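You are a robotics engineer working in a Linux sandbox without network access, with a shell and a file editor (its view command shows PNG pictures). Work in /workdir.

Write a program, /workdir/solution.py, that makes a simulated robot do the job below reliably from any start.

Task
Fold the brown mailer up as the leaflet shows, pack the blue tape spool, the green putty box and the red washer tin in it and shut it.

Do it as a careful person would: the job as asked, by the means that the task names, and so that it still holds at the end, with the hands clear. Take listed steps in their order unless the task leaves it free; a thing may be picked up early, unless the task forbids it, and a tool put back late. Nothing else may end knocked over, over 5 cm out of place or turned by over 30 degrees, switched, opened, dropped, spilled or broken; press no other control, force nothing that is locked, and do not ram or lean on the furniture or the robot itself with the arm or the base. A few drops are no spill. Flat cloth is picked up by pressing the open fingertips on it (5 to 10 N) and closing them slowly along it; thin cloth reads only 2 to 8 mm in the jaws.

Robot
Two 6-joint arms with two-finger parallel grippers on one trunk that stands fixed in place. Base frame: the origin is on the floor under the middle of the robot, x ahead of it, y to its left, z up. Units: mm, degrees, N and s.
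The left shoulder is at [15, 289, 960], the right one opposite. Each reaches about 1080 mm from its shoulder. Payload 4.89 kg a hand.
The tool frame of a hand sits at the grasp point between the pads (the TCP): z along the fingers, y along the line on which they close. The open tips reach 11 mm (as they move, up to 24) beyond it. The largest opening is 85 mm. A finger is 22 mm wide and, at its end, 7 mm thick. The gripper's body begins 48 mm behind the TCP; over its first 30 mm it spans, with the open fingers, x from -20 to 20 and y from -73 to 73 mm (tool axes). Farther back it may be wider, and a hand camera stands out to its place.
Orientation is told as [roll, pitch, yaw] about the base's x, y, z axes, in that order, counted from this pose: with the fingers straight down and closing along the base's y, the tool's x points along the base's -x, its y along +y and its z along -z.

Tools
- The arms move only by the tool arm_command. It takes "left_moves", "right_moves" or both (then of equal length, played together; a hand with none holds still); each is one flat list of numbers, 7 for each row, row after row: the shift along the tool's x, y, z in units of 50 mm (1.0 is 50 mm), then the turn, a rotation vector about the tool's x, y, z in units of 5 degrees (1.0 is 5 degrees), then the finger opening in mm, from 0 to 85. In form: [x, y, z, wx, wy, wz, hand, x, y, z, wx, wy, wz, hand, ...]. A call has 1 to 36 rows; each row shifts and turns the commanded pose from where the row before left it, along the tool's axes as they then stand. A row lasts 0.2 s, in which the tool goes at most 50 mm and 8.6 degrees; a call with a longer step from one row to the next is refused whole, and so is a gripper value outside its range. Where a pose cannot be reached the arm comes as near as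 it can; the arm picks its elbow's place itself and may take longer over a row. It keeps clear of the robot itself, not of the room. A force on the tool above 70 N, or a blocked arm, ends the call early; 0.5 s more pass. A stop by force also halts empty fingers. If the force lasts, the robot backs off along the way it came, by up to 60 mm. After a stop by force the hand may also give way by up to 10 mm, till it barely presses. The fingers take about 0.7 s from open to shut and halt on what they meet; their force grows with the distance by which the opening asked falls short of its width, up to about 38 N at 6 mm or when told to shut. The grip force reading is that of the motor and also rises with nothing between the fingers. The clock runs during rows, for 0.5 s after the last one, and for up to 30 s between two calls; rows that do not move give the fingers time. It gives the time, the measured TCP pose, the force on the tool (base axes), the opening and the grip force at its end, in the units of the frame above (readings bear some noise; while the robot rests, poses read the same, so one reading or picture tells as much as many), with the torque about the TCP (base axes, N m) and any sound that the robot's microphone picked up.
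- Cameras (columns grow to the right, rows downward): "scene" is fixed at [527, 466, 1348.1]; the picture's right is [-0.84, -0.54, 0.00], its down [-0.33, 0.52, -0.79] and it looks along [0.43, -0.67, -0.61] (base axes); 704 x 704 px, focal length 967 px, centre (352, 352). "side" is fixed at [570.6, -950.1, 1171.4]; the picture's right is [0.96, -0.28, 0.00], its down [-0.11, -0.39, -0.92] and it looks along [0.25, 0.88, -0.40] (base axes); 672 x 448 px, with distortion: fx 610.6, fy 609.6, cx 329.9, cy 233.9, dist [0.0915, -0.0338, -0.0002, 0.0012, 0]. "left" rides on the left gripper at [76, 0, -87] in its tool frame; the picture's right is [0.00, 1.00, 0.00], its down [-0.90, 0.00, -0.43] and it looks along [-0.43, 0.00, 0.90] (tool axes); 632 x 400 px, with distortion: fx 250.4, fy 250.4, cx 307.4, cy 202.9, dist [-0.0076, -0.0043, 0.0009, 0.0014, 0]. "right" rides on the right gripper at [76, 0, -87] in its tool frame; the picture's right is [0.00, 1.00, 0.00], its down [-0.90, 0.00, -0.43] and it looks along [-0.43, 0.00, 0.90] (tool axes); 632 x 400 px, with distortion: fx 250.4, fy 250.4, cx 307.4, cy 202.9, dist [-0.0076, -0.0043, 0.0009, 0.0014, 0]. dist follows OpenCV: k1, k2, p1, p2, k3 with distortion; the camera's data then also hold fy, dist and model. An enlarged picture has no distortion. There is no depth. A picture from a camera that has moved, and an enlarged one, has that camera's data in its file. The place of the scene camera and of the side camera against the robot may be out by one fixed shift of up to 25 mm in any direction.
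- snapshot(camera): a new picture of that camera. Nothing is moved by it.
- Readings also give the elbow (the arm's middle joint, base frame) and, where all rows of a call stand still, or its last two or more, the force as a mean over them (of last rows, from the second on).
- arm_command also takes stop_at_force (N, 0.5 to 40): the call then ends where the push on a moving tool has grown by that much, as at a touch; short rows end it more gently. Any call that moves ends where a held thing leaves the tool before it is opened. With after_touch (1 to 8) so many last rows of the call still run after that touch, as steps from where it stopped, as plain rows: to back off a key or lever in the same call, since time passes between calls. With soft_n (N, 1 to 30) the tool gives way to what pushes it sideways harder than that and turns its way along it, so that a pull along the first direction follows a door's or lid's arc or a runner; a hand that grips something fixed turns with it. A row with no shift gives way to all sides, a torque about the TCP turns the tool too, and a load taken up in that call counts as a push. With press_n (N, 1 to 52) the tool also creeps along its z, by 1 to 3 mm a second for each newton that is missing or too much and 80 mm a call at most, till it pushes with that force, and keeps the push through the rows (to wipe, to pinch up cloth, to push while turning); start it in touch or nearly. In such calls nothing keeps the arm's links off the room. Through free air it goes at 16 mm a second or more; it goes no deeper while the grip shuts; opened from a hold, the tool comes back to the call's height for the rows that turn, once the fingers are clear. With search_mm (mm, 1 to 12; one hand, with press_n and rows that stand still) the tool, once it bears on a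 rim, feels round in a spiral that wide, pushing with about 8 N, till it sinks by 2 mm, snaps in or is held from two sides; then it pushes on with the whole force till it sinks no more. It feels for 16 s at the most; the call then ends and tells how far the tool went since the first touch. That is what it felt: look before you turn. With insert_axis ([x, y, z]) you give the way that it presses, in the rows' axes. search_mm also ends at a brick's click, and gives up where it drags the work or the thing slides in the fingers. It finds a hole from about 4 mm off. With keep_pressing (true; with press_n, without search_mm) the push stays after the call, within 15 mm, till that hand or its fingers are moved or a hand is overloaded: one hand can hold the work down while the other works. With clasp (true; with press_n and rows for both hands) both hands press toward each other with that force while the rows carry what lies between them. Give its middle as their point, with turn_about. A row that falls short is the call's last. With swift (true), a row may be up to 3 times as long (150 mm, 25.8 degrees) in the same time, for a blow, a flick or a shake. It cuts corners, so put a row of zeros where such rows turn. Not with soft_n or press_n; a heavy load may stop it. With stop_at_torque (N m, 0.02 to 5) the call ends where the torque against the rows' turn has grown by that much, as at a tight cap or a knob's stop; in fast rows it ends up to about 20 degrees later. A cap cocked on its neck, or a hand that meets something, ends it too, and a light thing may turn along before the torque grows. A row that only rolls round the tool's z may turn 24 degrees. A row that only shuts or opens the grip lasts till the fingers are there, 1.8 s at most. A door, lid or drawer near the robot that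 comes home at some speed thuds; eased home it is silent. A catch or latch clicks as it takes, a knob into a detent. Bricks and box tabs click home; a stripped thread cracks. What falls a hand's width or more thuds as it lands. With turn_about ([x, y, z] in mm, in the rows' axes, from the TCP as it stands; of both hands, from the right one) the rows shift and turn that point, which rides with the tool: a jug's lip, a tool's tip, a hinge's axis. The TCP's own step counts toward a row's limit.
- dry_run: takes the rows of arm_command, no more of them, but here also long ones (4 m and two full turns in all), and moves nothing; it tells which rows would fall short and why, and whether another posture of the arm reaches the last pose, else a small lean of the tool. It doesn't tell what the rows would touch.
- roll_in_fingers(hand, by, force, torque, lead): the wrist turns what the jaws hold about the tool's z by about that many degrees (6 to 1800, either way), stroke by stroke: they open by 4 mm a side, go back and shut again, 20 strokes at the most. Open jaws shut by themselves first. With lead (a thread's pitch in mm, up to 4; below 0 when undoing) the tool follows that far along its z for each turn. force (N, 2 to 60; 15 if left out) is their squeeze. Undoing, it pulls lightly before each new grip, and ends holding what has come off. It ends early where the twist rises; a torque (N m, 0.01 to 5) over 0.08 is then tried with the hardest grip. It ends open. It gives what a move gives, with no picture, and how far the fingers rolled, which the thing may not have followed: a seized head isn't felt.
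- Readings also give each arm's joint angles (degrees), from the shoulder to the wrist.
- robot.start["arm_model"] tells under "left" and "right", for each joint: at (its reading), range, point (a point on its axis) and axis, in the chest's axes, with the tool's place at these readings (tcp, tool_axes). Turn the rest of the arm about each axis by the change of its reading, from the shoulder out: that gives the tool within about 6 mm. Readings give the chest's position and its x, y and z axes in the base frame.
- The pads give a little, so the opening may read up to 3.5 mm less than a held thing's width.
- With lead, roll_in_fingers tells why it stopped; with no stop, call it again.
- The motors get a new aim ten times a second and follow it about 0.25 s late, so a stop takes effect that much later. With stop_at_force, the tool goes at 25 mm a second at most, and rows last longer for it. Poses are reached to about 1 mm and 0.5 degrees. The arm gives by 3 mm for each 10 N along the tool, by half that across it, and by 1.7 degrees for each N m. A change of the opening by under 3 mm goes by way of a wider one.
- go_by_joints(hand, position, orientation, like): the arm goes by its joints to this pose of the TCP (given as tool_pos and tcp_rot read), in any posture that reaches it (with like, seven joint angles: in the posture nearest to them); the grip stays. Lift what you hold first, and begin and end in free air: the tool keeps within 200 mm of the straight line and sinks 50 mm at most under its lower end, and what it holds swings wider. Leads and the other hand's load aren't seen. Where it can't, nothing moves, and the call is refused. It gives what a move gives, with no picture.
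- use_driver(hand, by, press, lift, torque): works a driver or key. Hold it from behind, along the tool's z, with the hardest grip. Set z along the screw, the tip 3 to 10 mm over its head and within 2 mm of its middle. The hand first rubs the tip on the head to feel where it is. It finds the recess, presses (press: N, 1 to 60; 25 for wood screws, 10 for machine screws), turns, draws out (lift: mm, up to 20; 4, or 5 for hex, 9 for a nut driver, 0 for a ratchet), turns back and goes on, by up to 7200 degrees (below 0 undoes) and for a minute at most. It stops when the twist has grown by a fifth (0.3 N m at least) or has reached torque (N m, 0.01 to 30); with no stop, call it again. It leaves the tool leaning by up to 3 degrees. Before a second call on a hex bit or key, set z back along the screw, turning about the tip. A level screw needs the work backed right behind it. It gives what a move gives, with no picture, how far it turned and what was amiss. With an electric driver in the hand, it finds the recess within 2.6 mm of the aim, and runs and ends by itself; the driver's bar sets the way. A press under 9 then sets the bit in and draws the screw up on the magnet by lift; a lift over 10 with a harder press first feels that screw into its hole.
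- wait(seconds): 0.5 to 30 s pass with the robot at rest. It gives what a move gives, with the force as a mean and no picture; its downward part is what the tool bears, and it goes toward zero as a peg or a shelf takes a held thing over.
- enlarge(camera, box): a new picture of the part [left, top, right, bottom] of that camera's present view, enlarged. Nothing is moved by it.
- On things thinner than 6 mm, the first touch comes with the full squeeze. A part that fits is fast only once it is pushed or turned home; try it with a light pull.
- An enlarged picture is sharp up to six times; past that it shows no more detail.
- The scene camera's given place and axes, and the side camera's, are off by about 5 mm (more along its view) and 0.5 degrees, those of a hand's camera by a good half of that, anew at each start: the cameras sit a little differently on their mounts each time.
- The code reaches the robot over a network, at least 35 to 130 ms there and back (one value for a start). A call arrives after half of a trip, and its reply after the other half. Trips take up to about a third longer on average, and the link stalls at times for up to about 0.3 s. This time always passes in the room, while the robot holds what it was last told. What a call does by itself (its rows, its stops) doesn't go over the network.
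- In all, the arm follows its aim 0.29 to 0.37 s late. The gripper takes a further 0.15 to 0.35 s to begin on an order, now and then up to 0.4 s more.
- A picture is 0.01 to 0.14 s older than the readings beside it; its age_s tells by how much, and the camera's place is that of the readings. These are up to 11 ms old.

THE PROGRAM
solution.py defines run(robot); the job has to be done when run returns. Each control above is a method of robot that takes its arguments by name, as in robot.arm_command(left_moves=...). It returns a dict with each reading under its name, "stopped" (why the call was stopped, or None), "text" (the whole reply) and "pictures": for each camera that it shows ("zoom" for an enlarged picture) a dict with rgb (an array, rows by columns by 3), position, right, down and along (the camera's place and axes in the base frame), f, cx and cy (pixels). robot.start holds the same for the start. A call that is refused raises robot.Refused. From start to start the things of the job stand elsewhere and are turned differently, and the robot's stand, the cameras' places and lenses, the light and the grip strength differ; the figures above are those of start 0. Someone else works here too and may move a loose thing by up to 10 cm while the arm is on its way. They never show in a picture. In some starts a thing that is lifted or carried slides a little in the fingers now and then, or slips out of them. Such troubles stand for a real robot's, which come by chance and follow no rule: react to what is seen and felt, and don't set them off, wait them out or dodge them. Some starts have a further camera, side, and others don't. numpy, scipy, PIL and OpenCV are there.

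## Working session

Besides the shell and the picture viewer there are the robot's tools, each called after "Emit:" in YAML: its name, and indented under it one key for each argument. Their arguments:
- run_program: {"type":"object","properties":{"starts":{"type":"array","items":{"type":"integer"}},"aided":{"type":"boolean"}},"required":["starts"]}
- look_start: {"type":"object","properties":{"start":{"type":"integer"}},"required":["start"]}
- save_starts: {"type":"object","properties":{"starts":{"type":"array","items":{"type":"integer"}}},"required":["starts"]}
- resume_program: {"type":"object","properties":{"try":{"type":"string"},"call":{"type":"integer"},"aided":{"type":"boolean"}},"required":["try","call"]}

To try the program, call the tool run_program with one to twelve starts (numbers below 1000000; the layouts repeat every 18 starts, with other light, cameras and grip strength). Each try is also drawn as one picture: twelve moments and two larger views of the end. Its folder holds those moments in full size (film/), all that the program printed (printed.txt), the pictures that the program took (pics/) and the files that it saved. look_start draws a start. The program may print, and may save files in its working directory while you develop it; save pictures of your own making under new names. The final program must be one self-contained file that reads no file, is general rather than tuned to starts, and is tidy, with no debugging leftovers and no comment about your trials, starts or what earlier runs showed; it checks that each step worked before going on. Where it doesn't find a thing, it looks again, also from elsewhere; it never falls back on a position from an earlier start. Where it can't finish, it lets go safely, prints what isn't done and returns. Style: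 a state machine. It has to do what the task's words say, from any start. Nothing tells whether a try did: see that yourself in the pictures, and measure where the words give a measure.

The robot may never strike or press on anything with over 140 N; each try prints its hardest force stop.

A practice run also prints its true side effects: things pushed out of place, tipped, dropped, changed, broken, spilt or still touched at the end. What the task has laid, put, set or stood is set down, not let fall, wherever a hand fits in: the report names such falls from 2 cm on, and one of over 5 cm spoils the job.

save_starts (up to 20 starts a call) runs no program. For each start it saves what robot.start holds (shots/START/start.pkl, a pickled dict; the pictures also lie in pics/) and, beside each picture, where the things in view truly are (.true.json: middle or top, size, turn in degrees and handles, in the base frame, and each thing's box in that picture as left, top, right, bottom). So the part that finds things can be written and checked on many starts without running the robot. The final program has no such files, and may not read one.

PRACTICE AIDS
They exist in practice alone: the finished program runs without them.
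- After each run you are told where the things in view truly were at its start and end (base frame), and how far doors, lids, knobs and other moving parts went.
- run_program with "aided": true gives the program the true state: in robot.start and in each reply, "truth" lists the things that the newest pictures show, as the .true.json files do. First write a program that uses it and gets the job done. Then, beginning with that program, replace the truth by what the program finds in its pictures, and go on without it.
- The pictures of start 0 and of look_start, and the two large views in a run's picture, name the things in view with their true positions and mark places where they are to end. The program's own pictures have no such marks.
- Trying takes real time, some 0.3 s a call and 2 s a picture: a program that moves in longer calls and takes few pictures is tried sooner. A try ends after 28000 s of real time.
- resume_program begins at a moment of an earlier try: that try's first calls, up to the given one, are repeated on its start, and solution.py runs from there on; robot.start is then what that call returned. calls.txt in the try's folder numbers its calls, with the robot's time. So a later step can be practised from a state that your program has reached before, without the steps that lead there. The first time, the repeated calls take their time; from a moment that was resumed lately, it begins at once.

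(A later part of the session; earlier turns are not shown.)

```bash
cd /workdir; ls; ls runs | tail -20; cat dev/s.sh; cat dev/build.py; wc -l src/*
```

```text
dev
m.png
m_scene.png
pics
runs
shots
solution.py
src
start0
059_start109
060_start100
060_start104
060_start109
060_start110
061_start200
061_start201
061_start202
061_start203
061_start204
061_start205
061_start206
061_start207
061_start208
061_start209
061_start210
061_start211
062_start100
062_start109
062_start205
#!/bin/bash
# summary of a run's log
grep -E "^(==| fit|TROUBLE|Trace|[A-Za-z]*Error)|!" $1/log.txt | sed -E 's/stopped in row ([0-9]+) \([a-z ]*\): the force on the tool changed.*/touch/; s/ (lbe|lfe|rbe|rfe)(8[89]|9[01])//g' | cut -c1-${2:-150}
"""build.py [final] [stop=STATE] [resume=runs/x/state_NNN.pkl] [start=STATE] [halt=0] [extra=file]"""
import sys,glob,base64,re
a=dict(x.split('=') if '=' in x else (x,1) for x in sys.argv[1:])
src=''.join(open(f).read() for f in sorted(glob.glob('/workdir/src/*.py')))
if 'final' not in a:
    states=sorted(set(re.findall(r'def (\w+)\(self\):',src))&set(re.findall(r'"(\w+)"',src)))
    states=[s for s in states if s not in('frame','width')]
    r='pickle.loads(base64.b64decode(%r))'%base64.b64encode(open(glob.glob(a['resume'])[0],'rb').read()) if 'resume' in a else 'None'
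    if 'extra' in a: src+='\n'+open(a['extra']).read()
    src+='\nimport pickle, base64\nSTATES=%r\nSTOP=%r\nSTART=%r\nHALT=%s\nRESUME=%s\n'%(states,a.get('stop'),a.get('start'),a.get('halt','1'),r)+open('/workdir/dev/harness.py').read()
compile(src,'solution.py','exec'); open('/workdir/solution.py','w').write(src)
  182 src/1_geometry.py
  227 src/2_vision.py
  101 src/3_arms.py
  155 src/4_poses.py
  721 src/5_job.py
 1386 total
```

```bash
cd /workdir; cat src/5_job.py
```

```text
# ---------------------------------------------------------------- the job

ARM_BASE = {side: vec(60, side * 420, 0) for side in HAND}
USUAL_TABLE = 720
PLACE = {"x": 3, "y": 3, "yaw": 1.5}
FAR_PLACE = {"x": 45, "y": 45, "yaw": 10}
DRAG_SPOTS = [vec(x, side * y, THICKNESS) for x, y in ((25, 160), (170, 50), (-55, 30)) for side in HAND]
FOLLOWING = 0.68
FOLDED = 45
HALF_SHUT = 27
VISITS = {"survey": 8, "place_blank": 25, "pack": 30, "make_room": 12, "draw_in": 12, "pick": 16, "put_in": 9,
          "recover": 8}


class Job:
    """Each state method does one step, checks it and names the next state."""

    def __init__(self, robot):
        self.robot = robot
        self.arms = Arms(robot)
        self.model = flat_model(USUAL_TABLE)
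        self.white = {}
        self.edge = None
        self.places = {}
        self.packed = {}
        self.waiting = []
        self.nudged = None
        self.nudges = Counter()
        self.put_back_once = set()
        self.carrier = None
        self.trail = []
        self.holder = None
        self.failed = None

    # ---- moving and looking

    @property
    def frame(self):
        return mailer_frame(self.model)

    def move(self, ways, **options):
        """Like Arms.move, with poses in the mailer's frame."""
        return self.arms.move({side: [self.frame * pose for pose in way] for side, way in ways.items()}, **options)

    def go(self, side, *poses, **options):
        return self.move({side: poses}, **options)

    def view(self, side):
        picture = self.robot.snapshot(camera=HAND[side])["pictures"][HAND[side]]
        view = View(picture, side, self.model, self.white.get(side))
        self.white[side] = view.white
        return view

    def look_from(self, poses):
        """Takes a picture from each of the poses {side: pose}, given in the base frame."""
        self.arms.move({side: [pose] for side, pose in poses.items()}, exact=False)
        for side in poses:
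            if np.linalg.norm(self.arms.aim[side].p - self.arms.measured(side).p) > 2.5:
                self.arms.settle(side)
        return [self.view(side) for side in poses]

    def refit(self, views, spread, least):
        """Fits the mailer near where it was and, if that is in doubt, farther off; tells whether the fit is good."""
        model, agreement = fit_mailer(views, self.model, spread)
        if agreement < 0.55:
            wide = fit_mailer(views, self.model, {**spread, **FAR_PLACE})
            if wide[1] > max(agreement + 0.05, 0.3):
                model, agreement = wide
        if agreement >= least:
            self.model = model
        return agreement >= least

    def inspect(self, *sides, angles=(), stands=(0,)):
        """Finds the mailer anew from the lookouts, along with the fold angles that are in doubt."""
        def look(x, y, z):
            return self.look_from({side: self.frame * lookout(side).shift(x, side * y, z) for side in sides})

        spread = {**PLACE, **dict(angles)}
        views = [view for x in stands for view in look(x, 0, 0)]
        if not (self.refit(views, spread, 0.33) or self.refit(views + look(-50, 50, 30), spread, 0.2)):
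            raise Trouble("the mailer is not seen where it should be")

    def parked(self, side):
        return looking(vec(470, self.model["y"] + side * 420, self.model["table"] + 370))

    def pinch(self, side, pose, opening=30, distance=70):
        if distance:
            self.go(side, pose.back(distance).jaws(opening))
            self.arms.settle(side)
        self.go(side, pose.jaws(opening), pose, pose)
        self.check_pinch(side)

    def check_pinch(self, side):
        if not 1 < self.arms.width(side) < 14:
            raise Trouble("the card is not between the fingers")

    def release(self, side, opening=30, distance=70):
        pose = self.arms.aim[side].jaws(opening)
        self.arms.move({side: [pose, pose, pose, pose.back(distance)]})

    def press(self, poses, force, above=60, below=15):
        """Lowers fingertips onto what is near the poses {side: pose}; tells how much higher they met it."""
        self.arms.move({side: [pose.shift(z=z) for z in (above, above, 10)] for side, pose in poses.items()})
        heights = []
        for side, pose in poses.items():
            if not self.arms.move({side: [pose.shift(z=-below)]}, step=3, touch=3):
                raise Trouble("the fingertips met nothing")
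            heights.append(self.arms.measured(side).p[2] - pose.p[2])
        self.arms.move({side: [self.arms.aim[side].shift(z=-0.3 * force)] for side in poses})
        return min(heights)

    def let_go(self):
        """Sets down what is carried, lets go of the card and takes both hands up."""
        for side in HAND:
            self.arms.settle(side)
        if self.carrier:
            self.put_back()
        self.holder = None
        for side in sorted(HAND, key=lambda side: -self.arms.aim[side].p[2]):
            pose = self.arms.aim[side].jaws(np.clip(self.arms.width(side) + 10, 24, 85))
            height = pose.p[2] - self.model["table"]
            way = [pose] * 3 + [pose.back(90)]
            if side == LEFT and height < 60 and pose.R[2, 2] > -0.3:
                way = [pose] + [self.frame * step for step in way_to_floor_hold()[::-1]]
            if height < 235:
                self.arms.move({side: way}, exact=False)
                self.arms.move({side: [self.arms.aim[side].shift(z=60)]}, exact=False)

    def recover(self):
        """Lets go, sees how the mailer stands now and takes up the step that failed."""
        self.let_go()
        if self.failed in ("take_floor", "back_wall", "front_wall"):
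            self.model["front"] = 0
            self.inspect(LEFT, RIGHT, angles={"front": 20, "back": 35, "lid": 3})
            if self.model["back"] > 78 and self.model["front"] > 30:
                return "slide_back"
            return "place_blank"
        if self.failed in ("slide_back", "right_ears", "left_ears", "left_wall", "right_wall"):
            self.model["front"] = 65
            self.inspect(LEFT, RIGHT, angles={"front": 15, "back": 5, "lid": 2})
        if self.failed in ("pick", "put_in", "make_room", "draw_in", "wings"):
            return "pack"
        if self.failed == "flap":
            self.model["flap"] = 25
            self.inspect_box(LEFT, RIGHT, angles={"lid": 4, "flap": 25})
        if self.failed == "shut":
            self.model.update(lid=35, flap=50)
            self.inspect_box(LEFT, RIGHT, angles={"lid": 20, "flap": 5})
        return "survey" if self.failed == "calibrate" else self.failed

    def give_up(self, state):
        try:
            self.let_go()
        except (Trouble, self.robot.Refused) as trouble:
            print(f"The hands could not be taken clear: {trouble}")
        packed = ", ".join(self.packed) or "nothing"
        print(f"Not done: the step '{state}' and all after it, so the mailer is not shut. Packed: {packed}.")

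    # ---- finding the blank and bringing it to the table's edge

    def survey(self):
        views = []
        for x, y in ((700, 0), (640, -90), (760, 90)):
            height = self.model["table"] + 400
            views += self.look_from({LEFT: looking(vec(x - 20, y + 130, height), pitch=16),
                                     RIGHT: looking(vec(x + 20, y - 260, height), pitch=16)})
            self.model = search_blank(views, self.model)
            if self.refit(views, {"x": 8, "y": 8, "yaw": 3}, 0.2):
                self.note_things(views)
                return "feel_edge" if self.edge is None else "place_blank"
        raise Trouble("the flat mailer is not to be seen")

    def note_things(self, views):
        for thing in THINGS:
            found = [sighting for view in views for sighting in sightings(view, thing, self.model)]
            if found:
                self.places[thing.name] = min(found, key=lambda sighting: sighting.misfit)

    def feel_edge(self):
        """Touches the table's front edge with a fingertip, beside the blank."""
        for distance in (230, 330):
            start = tips_at(vec(self.model["x"] - distance, self.model["y"] + 300, self.model["table"] - 14), DOWN)
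            self.arms.move({LEFT: [start.shift(z=150), start.shift(z=35)]})
            if not self.arms.move({LEFT: [start]}, step=4, touch=4):
                break
        else:
            raise Trouble("the table reaches too far toward the robot")
        if not self.arms.move({LEFT: [start.shift(x=distance)]}, step=2.5, touch=4):
            raise Trouble("the table's edge is not felt")
        self.edge = self.arms.measured(LEFT).p[0] + 11
        here = self.arms.aim[LEFT]
        self.arms.move({LEFT: [here.shift(x=-25), here.shift(x=-25, z=200)]})
        return "place_blank"

    def place_blank(self):
        """Slides and turns the blank, under a fingertip of each hand, a stretch toward the table's edge."""
        yaw, start = wrap(self.model["yaw"]), self.frame.p
        goal = vec(self.edge + (OVERHANG if abs(yaw) < 35 else 90), -205 + 0.55 * (self.edge - 515), start[2])
        shift = goal - start
        if abs(shift[0]) < 4 and abs(shift[1]) < 12 and abs(yaw) < 2:
            return "calibrate" if self.model["back"] < 10 else "take_floor"
        share = min(1 / FOLLOWING, 140 / (np.linalg.norm(shift) + 3.5 * abs(yaw)))

        def track(spot, twist):
            points = [Frame(start + part * shift, turn(Z, yaw + part * twist)).point(spot)
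                      for part in np.linspace(0, share, 4)]
            return [tips_at(np.maximum(point, (self.edge + 15, -np.inf, 0)), DOWN) for point in points]

        spots = {}
        for side in sorted(HAND, key=lambda side: -side * start[1]):
            usable = [spot for spot in DRAG_SPOTS if self.frame.point(spot)[0] > self.edge + 25
                      and (spot[0] < 54 or self.model["back"] < 10)
                      and all(np.linalg.norm(spot - other) > 200 for other in spots.values())
                      and all(np.linalg.norm((pose.p - ARM_BASE[side])[:2]) < 905 for pose in track(spot, -yaw))]
            if usable:
                spots[side] = max(usable, key=lambda spot: side * self.frame.point(spot)[1])
        if not spots:
            raise Trouble("the blank is out of reach")
        twist = -yaw * (len(spots) - 1)
        ways = {side: track(spot, 1.2 * twist) for side, spot in spots.items()}
        self.model["table"] += self.press({side: way[0] for side, way in ways.items()}, 8)
        self.arms.move({side: [pose.shift(z=self.arms.aim[side].p[2] - pose.p[2]) for pose in way]
                        for side, way in ways.items()}, step=8)
        self.arms.move({side: [self.arms.aim[side].shift(z=60)] for side in ways})
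        x, y, _ = start + FOLLOWING * share * shift
        self.model.update(x=x, y=y, yaw=yaw + FOLLOWING * share * twist)
        views = self.look_from({side: lookout(side).shift(*self.frame.p) for side in HAND})
        return "place_blank" if self.refit(views, {"x": 15, "y": 15, "yaw": 6}, 0.25) else "survey"

    def calibrate(self):
        """Sees the blank from several sides, which shows how the cameras sit on the hands."""
        views = []
        for side in HAND:
            self.arms.move({-side: [self.parked(-side)]}, exact=False)
            for yaw, height in ((-55, 320), (0, 250), (55, 320), (0, 350)):
                views += self.look_from({side: self.frame * looking(vec(10, side * 80, height), yaw)})
        self.note_things(views)
        mounts = {("mount", side, i): 3 if i < 3 else 0.3 for side in HAND for i in range(6)}
        model, _ = fit_mailer(views, self.model, {"x": 8, "y": 8, "yaw": 3})
        self.model, agreement = fine_fit(views, model, model, {"x": 8, "y": 8, "yaw": 3, **mounts})
        if agreement < 0.35:
            return "survey"
        self.move({side: [lookout(side)] for side in HAND})
        return "take_floor" if self.overhangs() else "place_blank"

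    def overhangs(self):
        return abs(self.model["x"] - self.edge - OVERHANG) < 7 and abs(wrap(self.model["yaw"])) < 3

    # ---- folding

    def take_floor(self):
        """The left hand pinches the overhanging front wall and, beyond its crease, the floor."""
        self.go(LEFT, *way_to_floor_hold(), *[floor_hold(18).jaws(30)] * 3)
        self.arms.settle(LEFT)
        self.go(LEFT, floor_hold().jaws(30), touch=4)
        self.pinch(LEFT, floor_hold(), distance=0)
        pinched = self.frame.p
        self.inspect(RIGHT)
        if np.linalg.norm(self.frame.p - pinched) > 8:
            raise Trouble("the blank has been moved")
        self.model.update(x=pinched[0], y=pinched[1])
        return "back_wall"

    def back_wall(self):
        """The right hand gets under the lid and pushes the back wall far over, so that it stays upright."""
        self.move({LEFT: [tipped(1) * floor_hold()]}, step=10)
        self.go(RIGHT, *[tipped(1) * pose for pose in (
            back_push(45).shift(y=-170), back_push(-8).shift(y=-90), back_push(-8))])
        for start, end in ((-8, 30), (30, 60), (60, 90), (90, 165)):
            angles = sweep(start, end, 5)
            tilts = [tipped(np.interp(angle, [30, 90], [1, 0])) for angle in angles]
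            self.move({LEFT: [tilt * floor_hold() for tilt in tilts],
                       RIGHT: [tilt * back_push(angle) for tilt, angle in zip(tilts, angles)]})
            if self.arms.width(LEFT) > 7.5:
                raise Trouble("the floor has twisted out of the left hand's pinch")
        self.arms.wait(10)
        self.go(RIGHT, *map(back_push, sweep(165, 70, 10)), back_push(70).shift(y=-140))
        self.model.update({("back ear", side): -20 for side in HAND}, back=88, x=self.edge + 34, yaw=0)
        self.go(LEFT, floor_hold())
        self.inspect(RIGHT, angles={"back": 8, "lid": 4, "flap": 3})
        if not 78 < self.model["back"] < 100:
            raise Trouble("the back wall does not stand")
        return "front_wall"

    def hand_over(self, side, distance=70):
        if self.holder:
            self.release(self.holder, 24, distance)
        self.holder = side

    def hold_front(self, side):
        """Has this hand hold the front wall upright, taking it over from the other hand if that has it."""
        if self.holder == side:
            return
        if not self.holder:
            self.go(side, front_hold(side, 90, 140).jaws(24))
        self.pinch(side, front_hold(side, self.model["front"]), 24, 80)
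        self.go(side, front_hold(side, UPRIGHT))
        self.model["front"] = UPRIGHT
        self.hand_over(side)

    def front_wall(self):
        """The left hand shifts its pinch to the front wall's edge and raises it."""
        self.release(LEFT, 24, 0)
        self.pinch(LEFT, front_hold(LEFT, 0), 24, 0)
        self.go(LEFT, *[front_hold(LEFT, angle) for angle in sweep(0, UPRIGHT)])
        self.check_pinch(LEFT)
        self.holder = LEFT
        self.model["front"] = UPRIGHT
        return "slide_back"
< truncated lines 310-427 >
...del["table"] + 345) * Z
            views = self.look_from({side: looking(eye, bearing(ray), 0),
                                    -side: self.frame * lookout(-side).shift(y=-side * 80)})
            self.note_things(views)
            if thing.name in self.places:
                return self.places[thing.name]
        raise Trouble(f"the {thing.name} is not to be seen")

    def side_of(self, point):
        return LEFT if self.frame.local(point)[1] > 0 else RIGHT

    def is_free(self, pose, thing):
        """Whether a hand there keeps off the box and the other things."""
        balls = [((0, y, 0), 14) for y in (-pose.w / 2 - 4, pose.w / 2 + 4)] + HAND_BALLS
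        centres = Frame(pose.p, pose.R).point(np.array([centre for centre, _ in balls], float))
        radii = vec(*(radius for _, radius in balls))
        local = self.frame.local(centres)
        gaps = [np.linalg.norm(local - np.clip(local, *block), axis=1) - radii for block in BOX_BLOCKS]
        for name, seen in self.places.items():
            if name != thing.name:
                spine = turn(Z, seen.yaw) @ X * (seen.size[0] - seen.size[1]) / 2
                gaps += [np.linalg.norm(centres - seen.p - end * spine - 18 * Z, axis=1) - radii - seen.size[1] / 2
                         for end in (-1, 0, 1)]
        return np.min(gaps) > 0

    def choose(self, thing, poses_for):
        """The first hand and pose, of those that poses_for(side, heading) offers, that is free and in reach."""
        place = self.places[thing.name].p
        for side in (self.side_of(place), -self.side_of(place)):
            for pose in poses_for(bearing(place - ARM_BASE[side])):
                way = [pose.back(110), pose]
                if all(self.is_free(step, thing) for step in way) and self.arms.reaches(side, way + [pose.shift(z=30)]):
                    return side, pose
        return None, None

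    def close_look(self, side, thing, pose):
        """Looks at the thing from just before it, and moves the pose along with it; None if it is gone."""
        before = self.places[thing.name]
        self.arms.move({side: [pose.back(110).jaws(85), pose.back(50).jaws(85)]})
        self.arms.settle(side)
        for seen in sightings(self.view(side), thing, self.model):
            twist = wrap(seen.yaw - before.yaw, 180) * (seen.size[0] != seen.size[1])
            if np.linalg.norm(seen.p - before.p) < 20 and abs(twist) < 20 and seen.size == before.size:
                self.places[thing.name] = seen
                return Frame(seen.p, turn(Z, twist)) * pose.shift(*-before.p)
        self.arms.move({side: [pose.back(110).jaws(85), pose.back(230).jaws(85)]})
        return None

    def draw_near(self, thing):
        """Slides a thing that cannot be gripped where it lies toward the arm, under a fingertip."""
        seen = self.places[thing.name]
        side, pose = self.choose(thing, lambda heading: [
            pad_corner_at(seen.p + seen.size[2] * Z, lean, heading + swing)
            for lean in (20, 32, 42) for swing in (0, -35, 35, -70, 70)])
        if side is None:
            raise Trouble(f"the {thing.name} is out of reach")
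        pose = self.close_look(side, thing, pose)
        if pose is None:
            return
        ray = (seen.p - ARM_BASE[side]) * vec(1, 1, 0)
        goal = self.frame.local(seen.p - unit(ray) * max(np.linalg.norm(ray) - 860, 40))
        goal[1] = side * max(side * goal[1], 170 if goal[0] > 150 else 215)
        shift = (self.frame.point(goal) - seen.p) * vec(1, 1, 0)
        self.press({side: pose}, 6, above=25)
        there = self.arms.aim[side].shift(*shift)
        self.arms.move({side: [there]}, step=10)
        self.arms.move({side: [there.shift(z=60), there.shift(z=230).jaws(85)]}, exact=False)
        self.places[thing.name] = seen._replace(p=seen.p + shift)

    def pack(self):
        """Looks into the box and picks what is to be done next."""
        self.look_inside()
        self.waiting = [thing for thing in THINGS if thing.name not in self.packed]
        for name, cells in self.packed.items():
            in_the_way = np.sum(cells & KEPT_CLEAR) > 8
            if self.nudges[name] < 4 and (in_the_way or self.waiting and self.side_push(name)):
                self.nudged = name
                self.nudges[name] += 1
                return "draw_in" if in_the_way else "make_room"
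        if self.waiting:
            return "pick"
        return "wings" if min(self.model["wing", side] for side in HAND) < 75 else "flap"

    def side_push(self, name):
        """The fingers' way to push a packed thing toward the nearer side wall, if there is need and room."""
        x, y, _ = BOX_CELLS[self.packed[name]].T
        side = LEFT if y.mean() > 0 else RIGHT
        behind, travel = np.min(side * y), 71 - np.max(side * y)
        start = tips_at(vec(np.clip(x.mean() + 3, -22, 28), side * (behind - 19), THICKNESS + 8), leaning(LEAN))
        lane = footprint((np.ptp(x), 200), x.mean(), side * (behind + 100)) | footprint((36, 14), *start.p[:2])
        if travel < 8 or np.any(lane & union(self.packed) & ~self.packed[name]):
            return []
        return [start, start.shift(y=side * (travel + 7)), start.shift(y=side * travel)]

    def make_room(self):
        """Pushes a packed thing to the side, where the open hand could not have set it."""
        start, *push = self.side_push(self.nudged)
        self.go(RIGHT, start.shift(-40, 0, 180), start.shift(z=70))
        self.arms.settle(RIGHT)
        self.go(RIGHT, start.shift(z=35))
        if not self.go(RIGHT, start, step=4, touch=3):
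            self.go(RIGHT, *push, step=4)
        return self.leave_box(RIGHT)

    def draw_in(self):
        """Slides a packed thing, under a fingertip, away from where the flap and the wings come down."""
        covered = self.packed[self.nudged]
        cells, astray = BOX_CELLS[covered], BOX_CELLS[covered & KEPT_CLEAR]
        shifts = np.clip(astray, (-40, -73, 0), (60, 73, 60)) - astray
        shift = 1.5 * (shifts.max(axis=0) + shifts.min(axis=0))
        spot = np.clip((2 * cells.mean(axis=0) + astray.mean(axis=0)) / 3, (-34, -62, 0), (30, 62, 60))
        finger = pad_corner_at(spot, LEAN, 0)
        self.go(RIGHT, finger.shift(-40, 0, 170))
        self.press({RIGHT: self.frame * finger.shift(z=14)}, 8, above=50, below=22)
        self.arms.move({RIGHT: [self.arms.aim[RIGHT].shift(*self.frame.R @ shift)]}, step=3)
        return self.leave_box(RIGHT)

    def leave_box(self, side):
        there = self.arms.aim[side]
        self.arms.move({side: [there.shift(z=70), there.shift(x=-40, z=200)]})
        return "pack"

    def pick(self):
        thing = self.waiting[0]
        seen = self.find(thing)

        def grips(heading):
            if seen.size[0] == seen.size[1]:
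                swings = (0, -30, 30, -60, 60, -90, 90)
            else:
                swings = sorted((wrap(seen.yaw + flip - heading) for flip in (0, 180)), key=abs)
            return [grip_at(seen.p, seen.size, heading + swing, 14) for swing in swings if abs(swing) < 115]

        side, pose = self.choose(thing, grips)
        if side is None:
            self.draw_near(thing)
            return "pick"
        pose = self.close_look(side, thing, pose)
        if pose is None:
            return "pick"
        self.arms.move({side: [pose.back(35)] * 3})
        if not self.arms.move({side: [pose]}, step=5, touch=6):
            self.arms.move({side: [pose.jaws(0)] * 3 + [pose.jaws(0).shift(z=28)]}, step=10)
        if abs(self.arms.width(side) - seen.size[1]) > 5:
            self.arms.move({side: [pose.shift(z=28).jaws(85), pose.back(230).jaws(85)]}, exact=False)
            return "pick"
        self.carrier, self.trail = side, [self.arms.aim[side]]
        return "put_in"

    def put_back(self):
        """Takes the carried thing back the way it came and sets it down on the table."""
        side, self.carrier = self.carrier, None
        self.arms.move({side: self.trail[::-1]}, step=20, exact=False)
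        self.arms.move({side: [self.trail[0].shift(z=-35)]}, step=3, touch=3, exact=False)

    def landing(self, thing, size):
        """A clear spot that the open hand can serve, near the thing's slot; failing that, one on top of the others."""
        xs, ys = range(size[0] // 2 - 40, 50 - size[0] // 2, 3), range(size[1] // 2 - 45, 46 - size[1] // 2, 3)
        taken = union(self.packed)
        room = np.minimum(cv2.distanceTransform(np.uint8(~taken), cv2.DIST_L2, 5), 30)
        prints = {spot: footprint(size, *spot) for spot in [thing.slot] + [(x, y) for x in xs for y in ys]}
        scores = {spot: room[cells].min() - 0.3 * np.hypot(*np.subtract(spot, thing.slot))
                  for spot, cells in prints.items() if not taken[cells].any()}
        if scores:
            return max(scores, key=scores.get), False
        return max(prints, key=lambda spot: taken[prints[spot]].sum()), True

    def has_slipped(self, side, thing):
        """Whether the thing has left the fingers; it is then looked for under the hand."""
        seen = self.places[thing.name]
        if self.arms.width(side) > seen.size[1] - 6:
            return False
        self.places[thing.name] = seen._replace(p=self.arms.aim[side].p)
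        self.carrier = None
        return True

    def put_in(self):
        """Carries the thing low round the lid, over the side wall, and sets it down in the box."""
        thing, side = self.waiting[0], self.carrier
        size = self.places[thing.name].size
        spot, on_top = self.landing(thing, size)
        down = grip_at(vec(*spot, THICKNESS), size, 0, 0).jaws(0)
        x, y, z = self.frame.local(self.arms.aim[side].p)
        for point in (vec(x, side * max(side * y, 215), z), vec(down.p[0], side * 215, z),
                      vec(down.p[0], side * 175, down.p[2] + 70), down.p + 70 * Z):
            self.go(side, down._replace(p=point), step=20)
            if self.has_slipped(side, thing):
                self.arms.move({side: [self.arms.aim[side].shift(z=190)]}, exact=False)
                return "pack"
            self.trail.append(self.arms.aim[side])
        self.arms.settle(side)
        if not self.go(side, down.shift(z=25), step=5, touch=3):
            self.go(side, down.shift(z=-5), step=2, touch=3)
        if self.has_slipped(side, thing):
            return self.leave_box(side)
        height = self.frame.local(self.arms.measured(side).p)[2] - down.p[2]
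        if height > (26 if on_top or thing.name in self.put_back_once else 13):
            self.put_back_once.add(thing.name)
            raise Trouble(f"the {thing.name} does not go down into the box")
        self.carrier = None
        self.arms.move({side: [self.arms.aim[side].jaws(size[1] + 7)] * 4})
        del self.places[thing.name]
        return self.leave_box(side)

    # ---- shutting

    def wings(self):
        """Folds each lid wing forward while the other hand steadies the lid by its flap."""
        for side in HAND:
            self.inspect_box(side, -side)
            self.go(-side, flap_hold(-side, 0).back(110).jaws(40))
            self.pinch(-side, flap_hold(-side, 0), 40)
            self.fold_tab(side, 1, vec(56, side * 82.4, 118), 45, 153, 6)
            self.release(-side, 40, 110)
            self.model["wing", side] = 90
        return "pack"

    def hold_box(self):
        """The left hand pinches its side wall or, where a half-shut lid leaves no room for that, bears on the rim."""
        if self.holder:
            return
        if self.model["lid"] < HALF_SHUT:
            self.go(LEFT, tips_at(vec(-50, 120, 240), DOWN, 30), corner_hold(LEFT).shift(-35, 0, 90).jaws(30))
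            self.pinch(LEFT, corner_hold(LEFT), 30, 50)
        else:
            finger = wall_tip(LEFT, 93, 61, 30, 24)
            self.go(LEFT, finger.shift(y=50, z=30))
            self.press({LEFT: self.frame * finger}, 40, above=12, below=6)
        self.holder = LEFT

    def flap(self):
        """The right hand creases the tuck flap while the left one holds the box."""
        def hold(angle):
            """The lid leans back toward the end, which keeps the wrist above the table."""
            return hinged(LID_HINGE, Y, np.interp(angle, [55, 92], [0, 10])) * flap_hold(RIGHT, angle, 40, 0)

        self.hold_box()
        self.go(RIGHT, hold(self.model["flap"]).back(70).shift(0, -60, 20).jaws(40))
        self.pinch(RIGHT, hold(self.model["flap"]), 40)
        self.go(RIGHT, *map(hold, sweep(self.model["flap"], 92)))
        self.arms.wait(5)
        self.check_pinch(RIGHT)
        self.go(RIGHT, *map(hold, sweep(92, 52)))
        self.release(RIGHT, 30, 50)
        self.arms.move({RIGHT: [self.arms.aim[RIGHT].shift(z=40).jaws(85)]})
        self.model.update(lid=0, flap=51)
        return "shut"

    def shut(self):
        """Tips the lid forward, squeezes the flap in under it, steers it behind the front wall and presses."""
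        def push(lid):
            return lid_push(lid, np.interp(lid, [0, 30], [14, 22]), 0, 85)

        self.hold_box()
        lid = np.clip(self.model["lid"], 32, 50)
        start = min(self.model["lid"], lid) - 12
        self.go(RIGHT, push(start).shift(z=70))
        self.arms.settle(RIGHT)
        self.go(RIGHT, *map(push, sweep(start, lid - 2, 5)),
                *[lid_push(lid, 22, tilt, 85) for tilt in sweep(0, lid - 68, 6)])
        self.go(RIGHT, *[lid_push(lid, 22, lid - 68, opening) for opening in (75, 65, 56, 56)], step=4)
        self.go(RIGHT, *[lid_and_flap(lid, flap, 56) for flap in sweep(50, 90, 5)])
        self.go(RIGHT, *[lid_and_flap(lid, 114, 43)] * 3, step=3)
        if self.model["lid"] < HALF_SHUT:
            self.hand_over(None, 90)
        for angle in sweep(lid, 68, 6)[1:]:
            self.go(RIGHT, lid_and_flap(angle, 114, 43), step=5)
        self.go(RIGHT, lid_push(69, 38, 28, 56), lid_push(70, 38, 0, 56), step=3)
        self.go(RIGHT, *[lid_push(angle, 38, 0, 56) for angle in (78, 86, 92)], step=4)
        self.arms.wait(8)
        resistance = self.arms.reading(RIGHT, "ft_force")[2]
        self.arms.move({RIGHT: [self.arms.aim[RIGHT].shift(z=90)]})
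        self.hand_over(None)
        self.model.update(lid=90, flap=88)
        self.inspect_box(LEFT, RIGHT, angles={"lid": 15})
        if resistance > 9 or self.model["lid"] < 75:
            raise Trouble("the lid does not stay shut")
        return "done"


def run(robot):
    job = Job(robot)
    state, visits = "survey", Counter()
    while state != "done":
        visits[state] += 1
        if visits[state] > VISITS.get(state, 3):
            return job.give_up(job.failed if state == "recover" else state)
        try:
            state = getattr(job, state)()
        except (Trouble, robot.Refused) as trouble:
            print(f"{state}: {trouble}")
            if state != "recover":
                job.failed = state
            state = "recover"
    print("The mailer is folded, packed and shut.")
```

```bash
cd /workdir; python3 dev/build.py final; wc -l solution.py; sed -n 308,430p src/5_job.py; ls runs/062_start205; cat dev/t28.py
```

```text
1386 solution.py
        self.model["front"] = UPRIGHT
        return "slide_back"

    def slide_back(self):
        """Slides the mailer onto the table by its front wall, and keeps hold."""
        self.hold_front(LEFT)
        self.model.update(x=max(690, self.edge + 80), y=-165, yaw=0)
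        self.go(LEFT, front_hold(LEFT, UPRIGHT), step=10)
        self.check_pinch(LEFT)
        return "right_ears"

    def fold_tab(self, side, end, crease, roll, farthest, seconds):
        def push(angle):
            return tab_push(side, end, crease, roll, angle)

        behind = push(0).shift(x=38 if end > 0 else -22)
        self.go(side, behind.back(120), behind, *map(push, sweep(0, farthest)), push(farthest), push(farthest))
        self.arms.wait(seconds)
        self.go(side, *map(push, sweep(farthest, 60, 15)), push(60).back(80))

    def fold_ears(self, side):
        """Folds in those of a side's two ears that stick out; tells whether both stay in."""
        self.hold_front(-side)
        self.inspect(side, angles={"back": 4, "lid": 2})
        front, back = ears = [("front ear", side), ("back ear", side)]
        if self.model[front] < FOLDED:
            self.fold_tab(side, -1, vec(-54, side * 90, 20), 25, 152, 5)
        if self.model[back] < FOLDED:
            self.fold_tab(side, 1, vec(54, side * 90, 15), 45, 156, 5)
        self.model.update(dict.fromkeys(ears, 88))
        self.inspect(side, angles={"back": 3, "lid": 2, **dict.fromkeys(ears, 50)}, stands=(85, 0))
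        return min(self.model[ear] for ear in ears) >= FOLDED

    def right_ears(self):
        return "left_ears" if self.fold_ears(RIGHT) else "right_ears"

    def left_ears(self):
        return "left_wall" if self.fold_ears(LEFT) else "left_ears"

    def raise_wall(self, side, hold):
        """Tips the mailer to get under a flat side wall, raises it and turns its inner half over the ears."""
        self.go(side, wall_tip(side, 250, 100, 50), wall_tip(side, 250, 16, 50))
        self.go(-side, *[hinged(-side * 93.4 * Y, X, side * angle) * hold for angle in (3, 6, 9, 11)])
        self.go(side, wall_tip(side, 195, 16, 50))
        self.move({-side: [hold], side: [wall_tip(side, 197, 20, 50)]}, step=8)
        self.go(side, *[outer_push(side, angle) for angle in sweep(15, 90)])
        self.go(side, *[inner_push(side, angle) for angle in (0, 0, 0, *sweep(0, 120))])
        self.model.update({("outer", side): 45, ("rim", side): 60, ("inner", side): 50})

    def lock_wall(self, side):
        """Squeezes the two halves of a side wall together and presses on its rim; tells whether the tabs clicked."""
        clicks = self.arms.clicks
        for seconds in (1, 3, 5):
            for pose in inner_squeeze(side):
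                self.go(side, pose, step=5)
            self.arms.wait(seconds)
            if self.arms.width(side) < 12.5:
                break
        self.go(side, *inner_seat(side))
        self.go(side, *[wall_tip(side, 75, z, 0, 30) for z in (10, 85)], *[wall_tip(side, 87.5, 85, 0)] * 2)
        self.go(side, wall_tip(side, 87.5, 52.5, 0), step=5)
        self.go(side, wall_tip(side, 87.5, 85, 0))
        return self.arms.clicks > clicks

    def roll_wall(self, side, hold):
        for _ in range(3):
            if self.model["outer", side] == 0:
                self.raise_wall(side, hold)
            else:
                self.go(side, *wall_catch(side), inner_push(side, 120), step=15)
            if self.lock_wall(side):
                break
        else:
            raise Trouble("the side wall's tabs do not click")
        self.model.update({(name, side): 90 for name in ("outer", "rim", "inner", "front ear", "back ear")})
        self.inspect(side, angles={"back": 2, "lid": 2})

    def left_wall(self):
        self.hold_front(RIGHT)
        R = turn(Z, -10) @ rolled(LEFT, 55)
        self.go(LEFT, *[tips_at(vec(x, y, 110), R) for x, y in ((20, 190), (110, 190), (110, 80))])
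        self.go(LEFT, tips_at(vec(52, 80, 110), R), tips_at(vec(80, 80, 110), R), step=6)
        self.go(LEFT, tips_at(vec(90, 190, 110), R))
        self.roll_wall(LEFT, front_hold(RIGHT, UPRIGHT))
        return "right_wall"

    def right_wall(self):
        self.pinch(LEFT, wall_hold(LEFT), 30, 80)
        self.hand_over(LEFT)
        self.inspect(RIGHT, angles={"back": 2, "lid": 2, "front": 3})
        self.roll_wall(RIGHT, wall_hold(LEFT))
        self.hand_over(None)
        return "pack"

    # ---- packing

    def inspect_box(self, *sides, angles=()):
        """Like inspect, once the side walls keep the front and back walls nearly upright."""
        self.model.update(front=86, back=87)
        self.inspect(*sides, angles={"front": 0.7, "back": 0.7, "lid": 2, **dict(angles)})

    def look_inside(self):
        """Sees what lies where in the box; a thing hidden under the others still counts as packed."""
        self.inspect_box(LEFT, RIGHT, angles={("wing", side): 6 for side in HAND})
        views = self.look_from({RIGHT: self.frame * looking(vec(-30, 0, 340), pitch=12)})
        self.go(RIGHT, lookout(RIGHT))
        self.note_things(views)
        seen = contents(views[0], self.model)
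        hidden = {name: cells for name, cells in self.packed.items() if union(seen)[cells].mean() > 0.6}
        self.packed = {**hidden, **seen}

    def find(self, thing):
        """Looks where the thing was last seen, and then all over the table."""
        spots = [vec(900, 100, 0), vec(900, -380, 0), vec(720, 120, 0), vec(720, -400, 0), vec(980, -60, 0),
                 vec(980, -260, 0), vec(900, 280, 0)]
        last = self.places.pop(thing.name, None)
        for spot in ([last.p] if last else []) + spots:
            side = self.side_of(spot)
            ray = (spot - ARM_BASE[side]) * vec(1, 1, 0)
            eye = ARM_BASE[side] + unit(ray) * min(np.linalg.norm(ray) - 90, 730) + (self.model["table"] + 345) * Z
            views = self.look_from({side: looking(eye, bearing(ray), 0),
                                    -side: self.frame * lookout(-side).shift(y=-side * 80)})
            self.note_things(views)
calls.txt
film
film.png
fit_003.pkl
fit_017.pkl
fit_026.pkl
fit_035.pkl
fit_053.pkl
fit_059.pkl
fit_070.pkl
fit_076.pkl
fit_086.pkl
fit_092.pkl
fit_102.pkl
fit_128.pkl
fit_133.pkl
fit_155.pkl
fit_159.pkl
fit_182.pkl
fit_193.pkl
fit_216.pkl
fit_250.pkl
fit_261.pkl
fit_284.pkl
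fit_290.pkl
fit_300.pkl
fit_310.pkl
fit_343.pkl
fit_365.pkl
log.txt
pics
printed.txt
solution.py
state_000.pkl
state_003.pkl
state_008.pkl
state_017.pkl
state_026.pkl
state_035.pkl
state_054.pkl
state_059.pkl
state_070.pkl
state_073.pkl
state_074.pkl
state_086.pkl
state_102.pkl
state_128.pkl
state_156.pkl
state_162.pkl
state_171.pkl
state_179.pkl
state_185.pkl
state_190.pkl
state_196.pkl
state_205.pkl
state_213.pkl
state_219.pkl
state_230.pkl
state_239.pkl
state_247.pkl
state_253.pkl
state_258.pkl
state_264.pkl
state_273.pkl
state_281.pkl
state_287.pkl
state_307.pkl
state_313.pkl
state_324.pkl
state_336.pkl
state_343.pkl
import glob,re,sys,numpy as np
for d in sorted(sum([glob.glob(f'/workdir/runs/{p}*') for p in sys.argv[1:]],[])):
    st='';last=None;it={};out=[];lp=None
    for l in open(d+'/log.txt'):
        if l.startswith('=='): st=l.split()[1]
        m=re.search(r' T (-?\d+),(-?\d+),\d+ y(-?\d+)',l)
        if m:
            p=np.array([int(m[1]),int(m[2]),int(m[3])])
            hand=re.search(r'\. (\d+) .*?F\[(-?\d+),(-?\d+),(-?\d+)\]',l)
            if last is not None and np.linalg.norm(p[:2]-last[:2])>18 and st not in('slide_back',) and not(st=='place_blank' and hand and int(hand[4])>3): out.append(f'{st}@{hand[1] if hand else ""} box {p-last}')
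            last=p
        m=re.search(r' see (\d+) . (\w+) .*true \[(.*?)\]',l)
        if m:
            p=np.array(eval(m[3]))
            if m[2] in it and np.linalg.norm(p-it[m[2]])>15 and (abs(p[0]-last[0])>60 or abs(p[1]-last[1])>95): out.append(f'{st}@{m[1]} {m[2]} {p-it[m[2]]}')
            it[m[2]]=p
    if out: print(d[-11:],*out)
```

```bash
cd /workdir; grep -n "^==" runs/062_start205/log.txt | cut -c1-220; cat dev/harness.py
```

```text
1:== survey call 0 t 0.0 T 696,-150,721 y17 t0 
10:== feel_edge call 3 t 1.8 T 696,-150,721 y17 t0 
16:== place_blank call 8 t 20.1 T 696,-150,721 y17 t0 
26:== place_blank call 17 t 35.3 T 649,-168,722 y11 t0 
36:== place_blank call 26 t 50.5 T 615,-179,722 y4 t0 
46:== place_blank call 35 t 63.4 T 600,-170,722 y-1 t0 
47:== calibrate call 35 t 63.4 T 600,-170,722 y-1 t0 
67:== take_floor call 54 t 92.7 T 600,-170,722 y-1 t0 
73:== back_wall call 59 t 105.5 T 602,-170,722 y-1 t0 
86:== front_wall call 70 t 142.2 T 605,-171,722 y0 t0 bw89 lbe-22 rbe-18
90:== slide_back call 73 t 151.6 T 607,-172,722 y0 t0 bw83 fw89 lbe-22 rbe-18
92:== right_ears call 74 t 154.2 T 692,-167,723 y0 t1 bw83 fw88 lbe-22 rbe-18
104:== left_ears call 86 t 190.8 T 692,-166,723 y0 t1 bw84 fw88 lbe-22
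120:== left_wall call 102 t 238.7 T 689,-167,723 y0 t2 bw84 fw88
147:== right_wall call 128 t 290.9 T 689,-168,723 y0 t2 bw88 fw87
176:== pack call 156 t 345.1 T 688,-175,721 y0 t0 bw88 fw84 riw98 rwt81
183:== pick call 162 t 351.8 T 688,-175,721 y0 t0 bw88 fw84 riw98 rwt81
192:== put_in call 171 t 362.9 T 688,-175,721 y0 t0 bw88 fw84 riw98 rwt81
201:== pack call 179 t 382.1 T 688,-175,721 y0 t0 bw88 fw84 riw98 rwt81
208:== make_room call 185 t 390.7 T 688,-175,721 y0 t0 bw88 fw84 riw98 rwt81
214:== pack call 190 t 402.9 T 688,-175,721 y0 t0 bw88 fw84 riw98 rwt81
220:== pick call 196 t 410.8 T 688,-175,721 y0 t0 bw88 fw84 riw98 rwt81
231:== put_in call 205 t 425.0 T 688,-175,721 y0 t0 bw88 fw84 riw98 rwt81
240:== pack call 213 t 444.0 T 668,-72,721 y4 t0 bw88 fw84 riw98 rwt81
249:== pick call 219 t 451.7 T 668,-72,721 y4 t0 bw88 fw84 riw98 rwt81
261:== pick call 230 t 466.2 T 668,-72,721 y4 t0 bw88 fw84 riw98 rwt81
271:== put_in call 239 t 478.0 T 668,-72,721 y4 t0 bw88 fw84 riw98 rwt81
280:== pack call 247 t 495.1 T 669,-71,721 y4 t0 bw88 fw84 riw98 rwt81
289:== make_room call 253 t 501.8 T 669,-71,721 y4 t0 bw88 fw84 riw98 rwt81
295:== pack call 258 t 513.1 T 669,-72,721 y4 t0 bw88 fw84 riw98 rwt81
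304:== pick call 264 t 519.9 T 669,-72,721 y4 t0 bw88 fw84 riw98 rwt81
316:== put_in call 273 t 531.2 T 669,-72,721 y4 t0 bw88 fw84 riw98 rwt81
325:== pack call 281 t 550.9 T 669,-72,721 y4 t0 bw88 fw84 riw98 rwt81
334:== wings call 287 t 558.1 T 669,-72,721 y4 t0 bw88 fw84 riw98 rwt81
353:== pack call 307 t 617.0 T 660,-70,721 y2 t0 bw88 fw83 riw98 rwt81
362:== flap call 313 t 625.0 T 660,-70,721 y2 t0 bw88 fw83 riw98 rwt81
374:== shut call 324 t 654.4 T 660,-71,722 y2 t0 bw86 fw83 liw94 riw98 rwt81 tf50
388:== recover call 336 t 677.7 T 661,-71,721 y2 t0 bw91 fw83 liw94 lwt85 l60 riw98 rwt81 tf113
395:== shut call 343 t 688.1 T 659,-71,721 y2 t0 bw91 fw83 liw94 lwt85 l33 riw98 rwt81 tf68
417:== end 365 736.2 T 660,-67,721 y1 t0 bw91 fw84 liw94 lwt85 l91 riw98 rwt81 tf88 edge 570.0 table 719.908696284493 mounts [ 1.3  2.3 -0.9 -0.   0.  -0.2  2.9 -2.5 -2.4 -0.   0.  -0.1]


# ================= development harness
import pickle, base64, traceback, time
_log = open('log.txt', 'a')
def log(*a): _log.write(' '.join(str(x) for x in a) + '\n'); _log.flush()
np.set_printoptions(precision=1, suppress=True, linewidth=200)
def short(k): return k if isinstance(k, str) else ('l' if k[1] > 0 else 'r') + ''.join(w[0] for w in k[0].split())
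class Proxy:
    def __init__(s, r, n): s.r = r; s.Refused = r.Refused; s.start = r.start; s.n = n; s.T = {}; s.t = 0; s.take(r.start)
    def take(s, o):
        s.t = o.get('t', s.t)
        if 'truth' in o: s.now = {t['name'].replace('brown mailer ', ''): t for t in o['truth']}; s.T.update(s.now)
    def __getattr__(s, name):
        def call(**kw):
            o = getattr(s.r, name)(**kw); s.n += 1; s.take(o)
            if name in ('arm_command', 'wait'):
                extra = [l for l in o['text'].split('\n') if 'heard' in l or 'short by' in l] + ([o['stopped'][:70]] if o['stopped'] else [])
                hs = [h for h in HAND.values() if h + '_moves' in kw] or list(HAND.values())
                log('  .', s.n, *[f"{h[0]}{np.int32(np.round(o[h + '_tool_pos'])).tolist()} F{np.int32(np.round(o[h + '_ft_force'])).tolist()} w{o[h + '_width']}{' g%.0f' % o[h + '_grasp_force'] if o[h + '_grasp_force'] > 8 else ''}".replace(', ', ',') for h in hs], s.brief(), *(['!'] + extra if extra else []))
            return o
        return call
    def brief(s):
        if 'brown mailer' not in s.T: return ''
        m = s.T['brown mailer']
        return 'T %d,%d,%d y%d t%d ' % (*m['centre'], wrap(m['yaw'] + 90), m['tilt']) + ' '.join(''.join(w[0] for w in n.split()) + '%.0f' % t['now'] for n, t in sorted(s.T.items()) if abs(t.get('now', 0)) >= 3 and not (n[:4] in ('left', 'righ') and abs(t['now'] - 90) < 4))
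_fit = fit_mailer
def fit_mailer(views, model, spread):
    m, q = _fit(views, model, spread); R = JOB.robot; e = ''
    if 'brown mailer' in R.T:
        t = R.T['brown mailer']; e = 'err ' + str(vec(m['x'] - t['centre'][0], m['y'] - t['centre'][1], wrap(m['yaw'] - t['yaw'] - 90)))
    log(' fit', R.n, ''.join(HAND[v.side][0] for v in views), 'q%.2f' % q, ' '.join('%s=%.1f' % (short(k), m[k]) for k in spread), e)
    pickle.dump((model, spread, m, JOB.white, len(views), R.T), open('fit_%03d.pkl' % R.n, 'wb'))
    return m, q
_sight = sightings
def sightings(view, thing, model):
    f = _sight(view, thing, model); R = JOB.robot; t = R.T.get(thing.name)
    if f: log(' see', R.n, HAND[view.side][0], thing.colour, *['%.2f %s %.0f%s' % (x.misfit, x.p[:2], x.yaw, '' if x.size == thing.size else ' ODD') for x in f], *(['true', t['centre'], t['yaw'], t['tilt']] if t else []))
    return f
def wrap_state(name):
    f = getattr(Job, name)
    def g(self):
        R = self.robot
        log('==', name, 'call', R.n, 't', R.t, R.brief())
        d = {k: v for k, v in self.__dict__.items() if k not in ('robot', 'arms')}
        d['places'] = {k: tuple(v) for k, v in d['places'].items()}; d['waiting'] = [t.name for t in d.get('waiting',[])]
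        d['trail'] = [tuple(p) for p in d['trail']]; pickle.dump((name, R.n, d, {k: tuple(v) for k, v in self.arms.aim.items()}, self.arms.clicks), open('state_%03d.pkl' % R.n, 'wb'))
        if name in ('pack', 'done') and R.T: log(' items', *[(t.colour, np.int32(np.round(self.frame.local(vec(*R.T[t.name]['centre'])))).tolist(), R.T[t.name]['tilt']) for t in THINGS if t.name in R.T])
        if name == STOP: raise SystemExit
        try: return f(self)
        except Trouble as e:
            log('TROUBLE', name, e)
            if HALT: raise SystemExit
            raise
    setattr(Job, name, g)
for _n in STATES: 
    if hasattr(Job, _n): wrap_state(_n)
_init = Job.__init__; _run = run
def _job_init(self, robot):
    global JOB
    _init(self, robot); JOB = self
    if RESUME:
        name, n, d, aim, clicks = RESUME; self.__dict__.update(d); self.arms.aim = {k: Pose(*v) for k, v in aim.items()}; self.arms.clicks = clicks
        self.places = {k: Sighting(*v) for k, v in d['places'].items()}
        self.waiting = [t for t in THINGS if t.name in d.get('waiting', [])]; self.trail = [Pose(*p) for p in d.get('trail', [])]
        self.survey = lambda: (self.__dict__.pop('survey'), START or name)[1]
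Job.__init__ = _job_init
def run(robot):
    try: _run(Proxy(robot, RESUME[1] if RESUME else 0))
    except SystemExit: pass
    except Exception: log(traceback.format_exc())
    log('== end', JOB.robot.n, JOB.robot.t, JOB.robot.brief(), 'edge', JOB.edge, 'table', JOB.model['table'], 'mounts', vec(*(JOB.model['mount', s, i] for s in HAND for i in range(6))))
```

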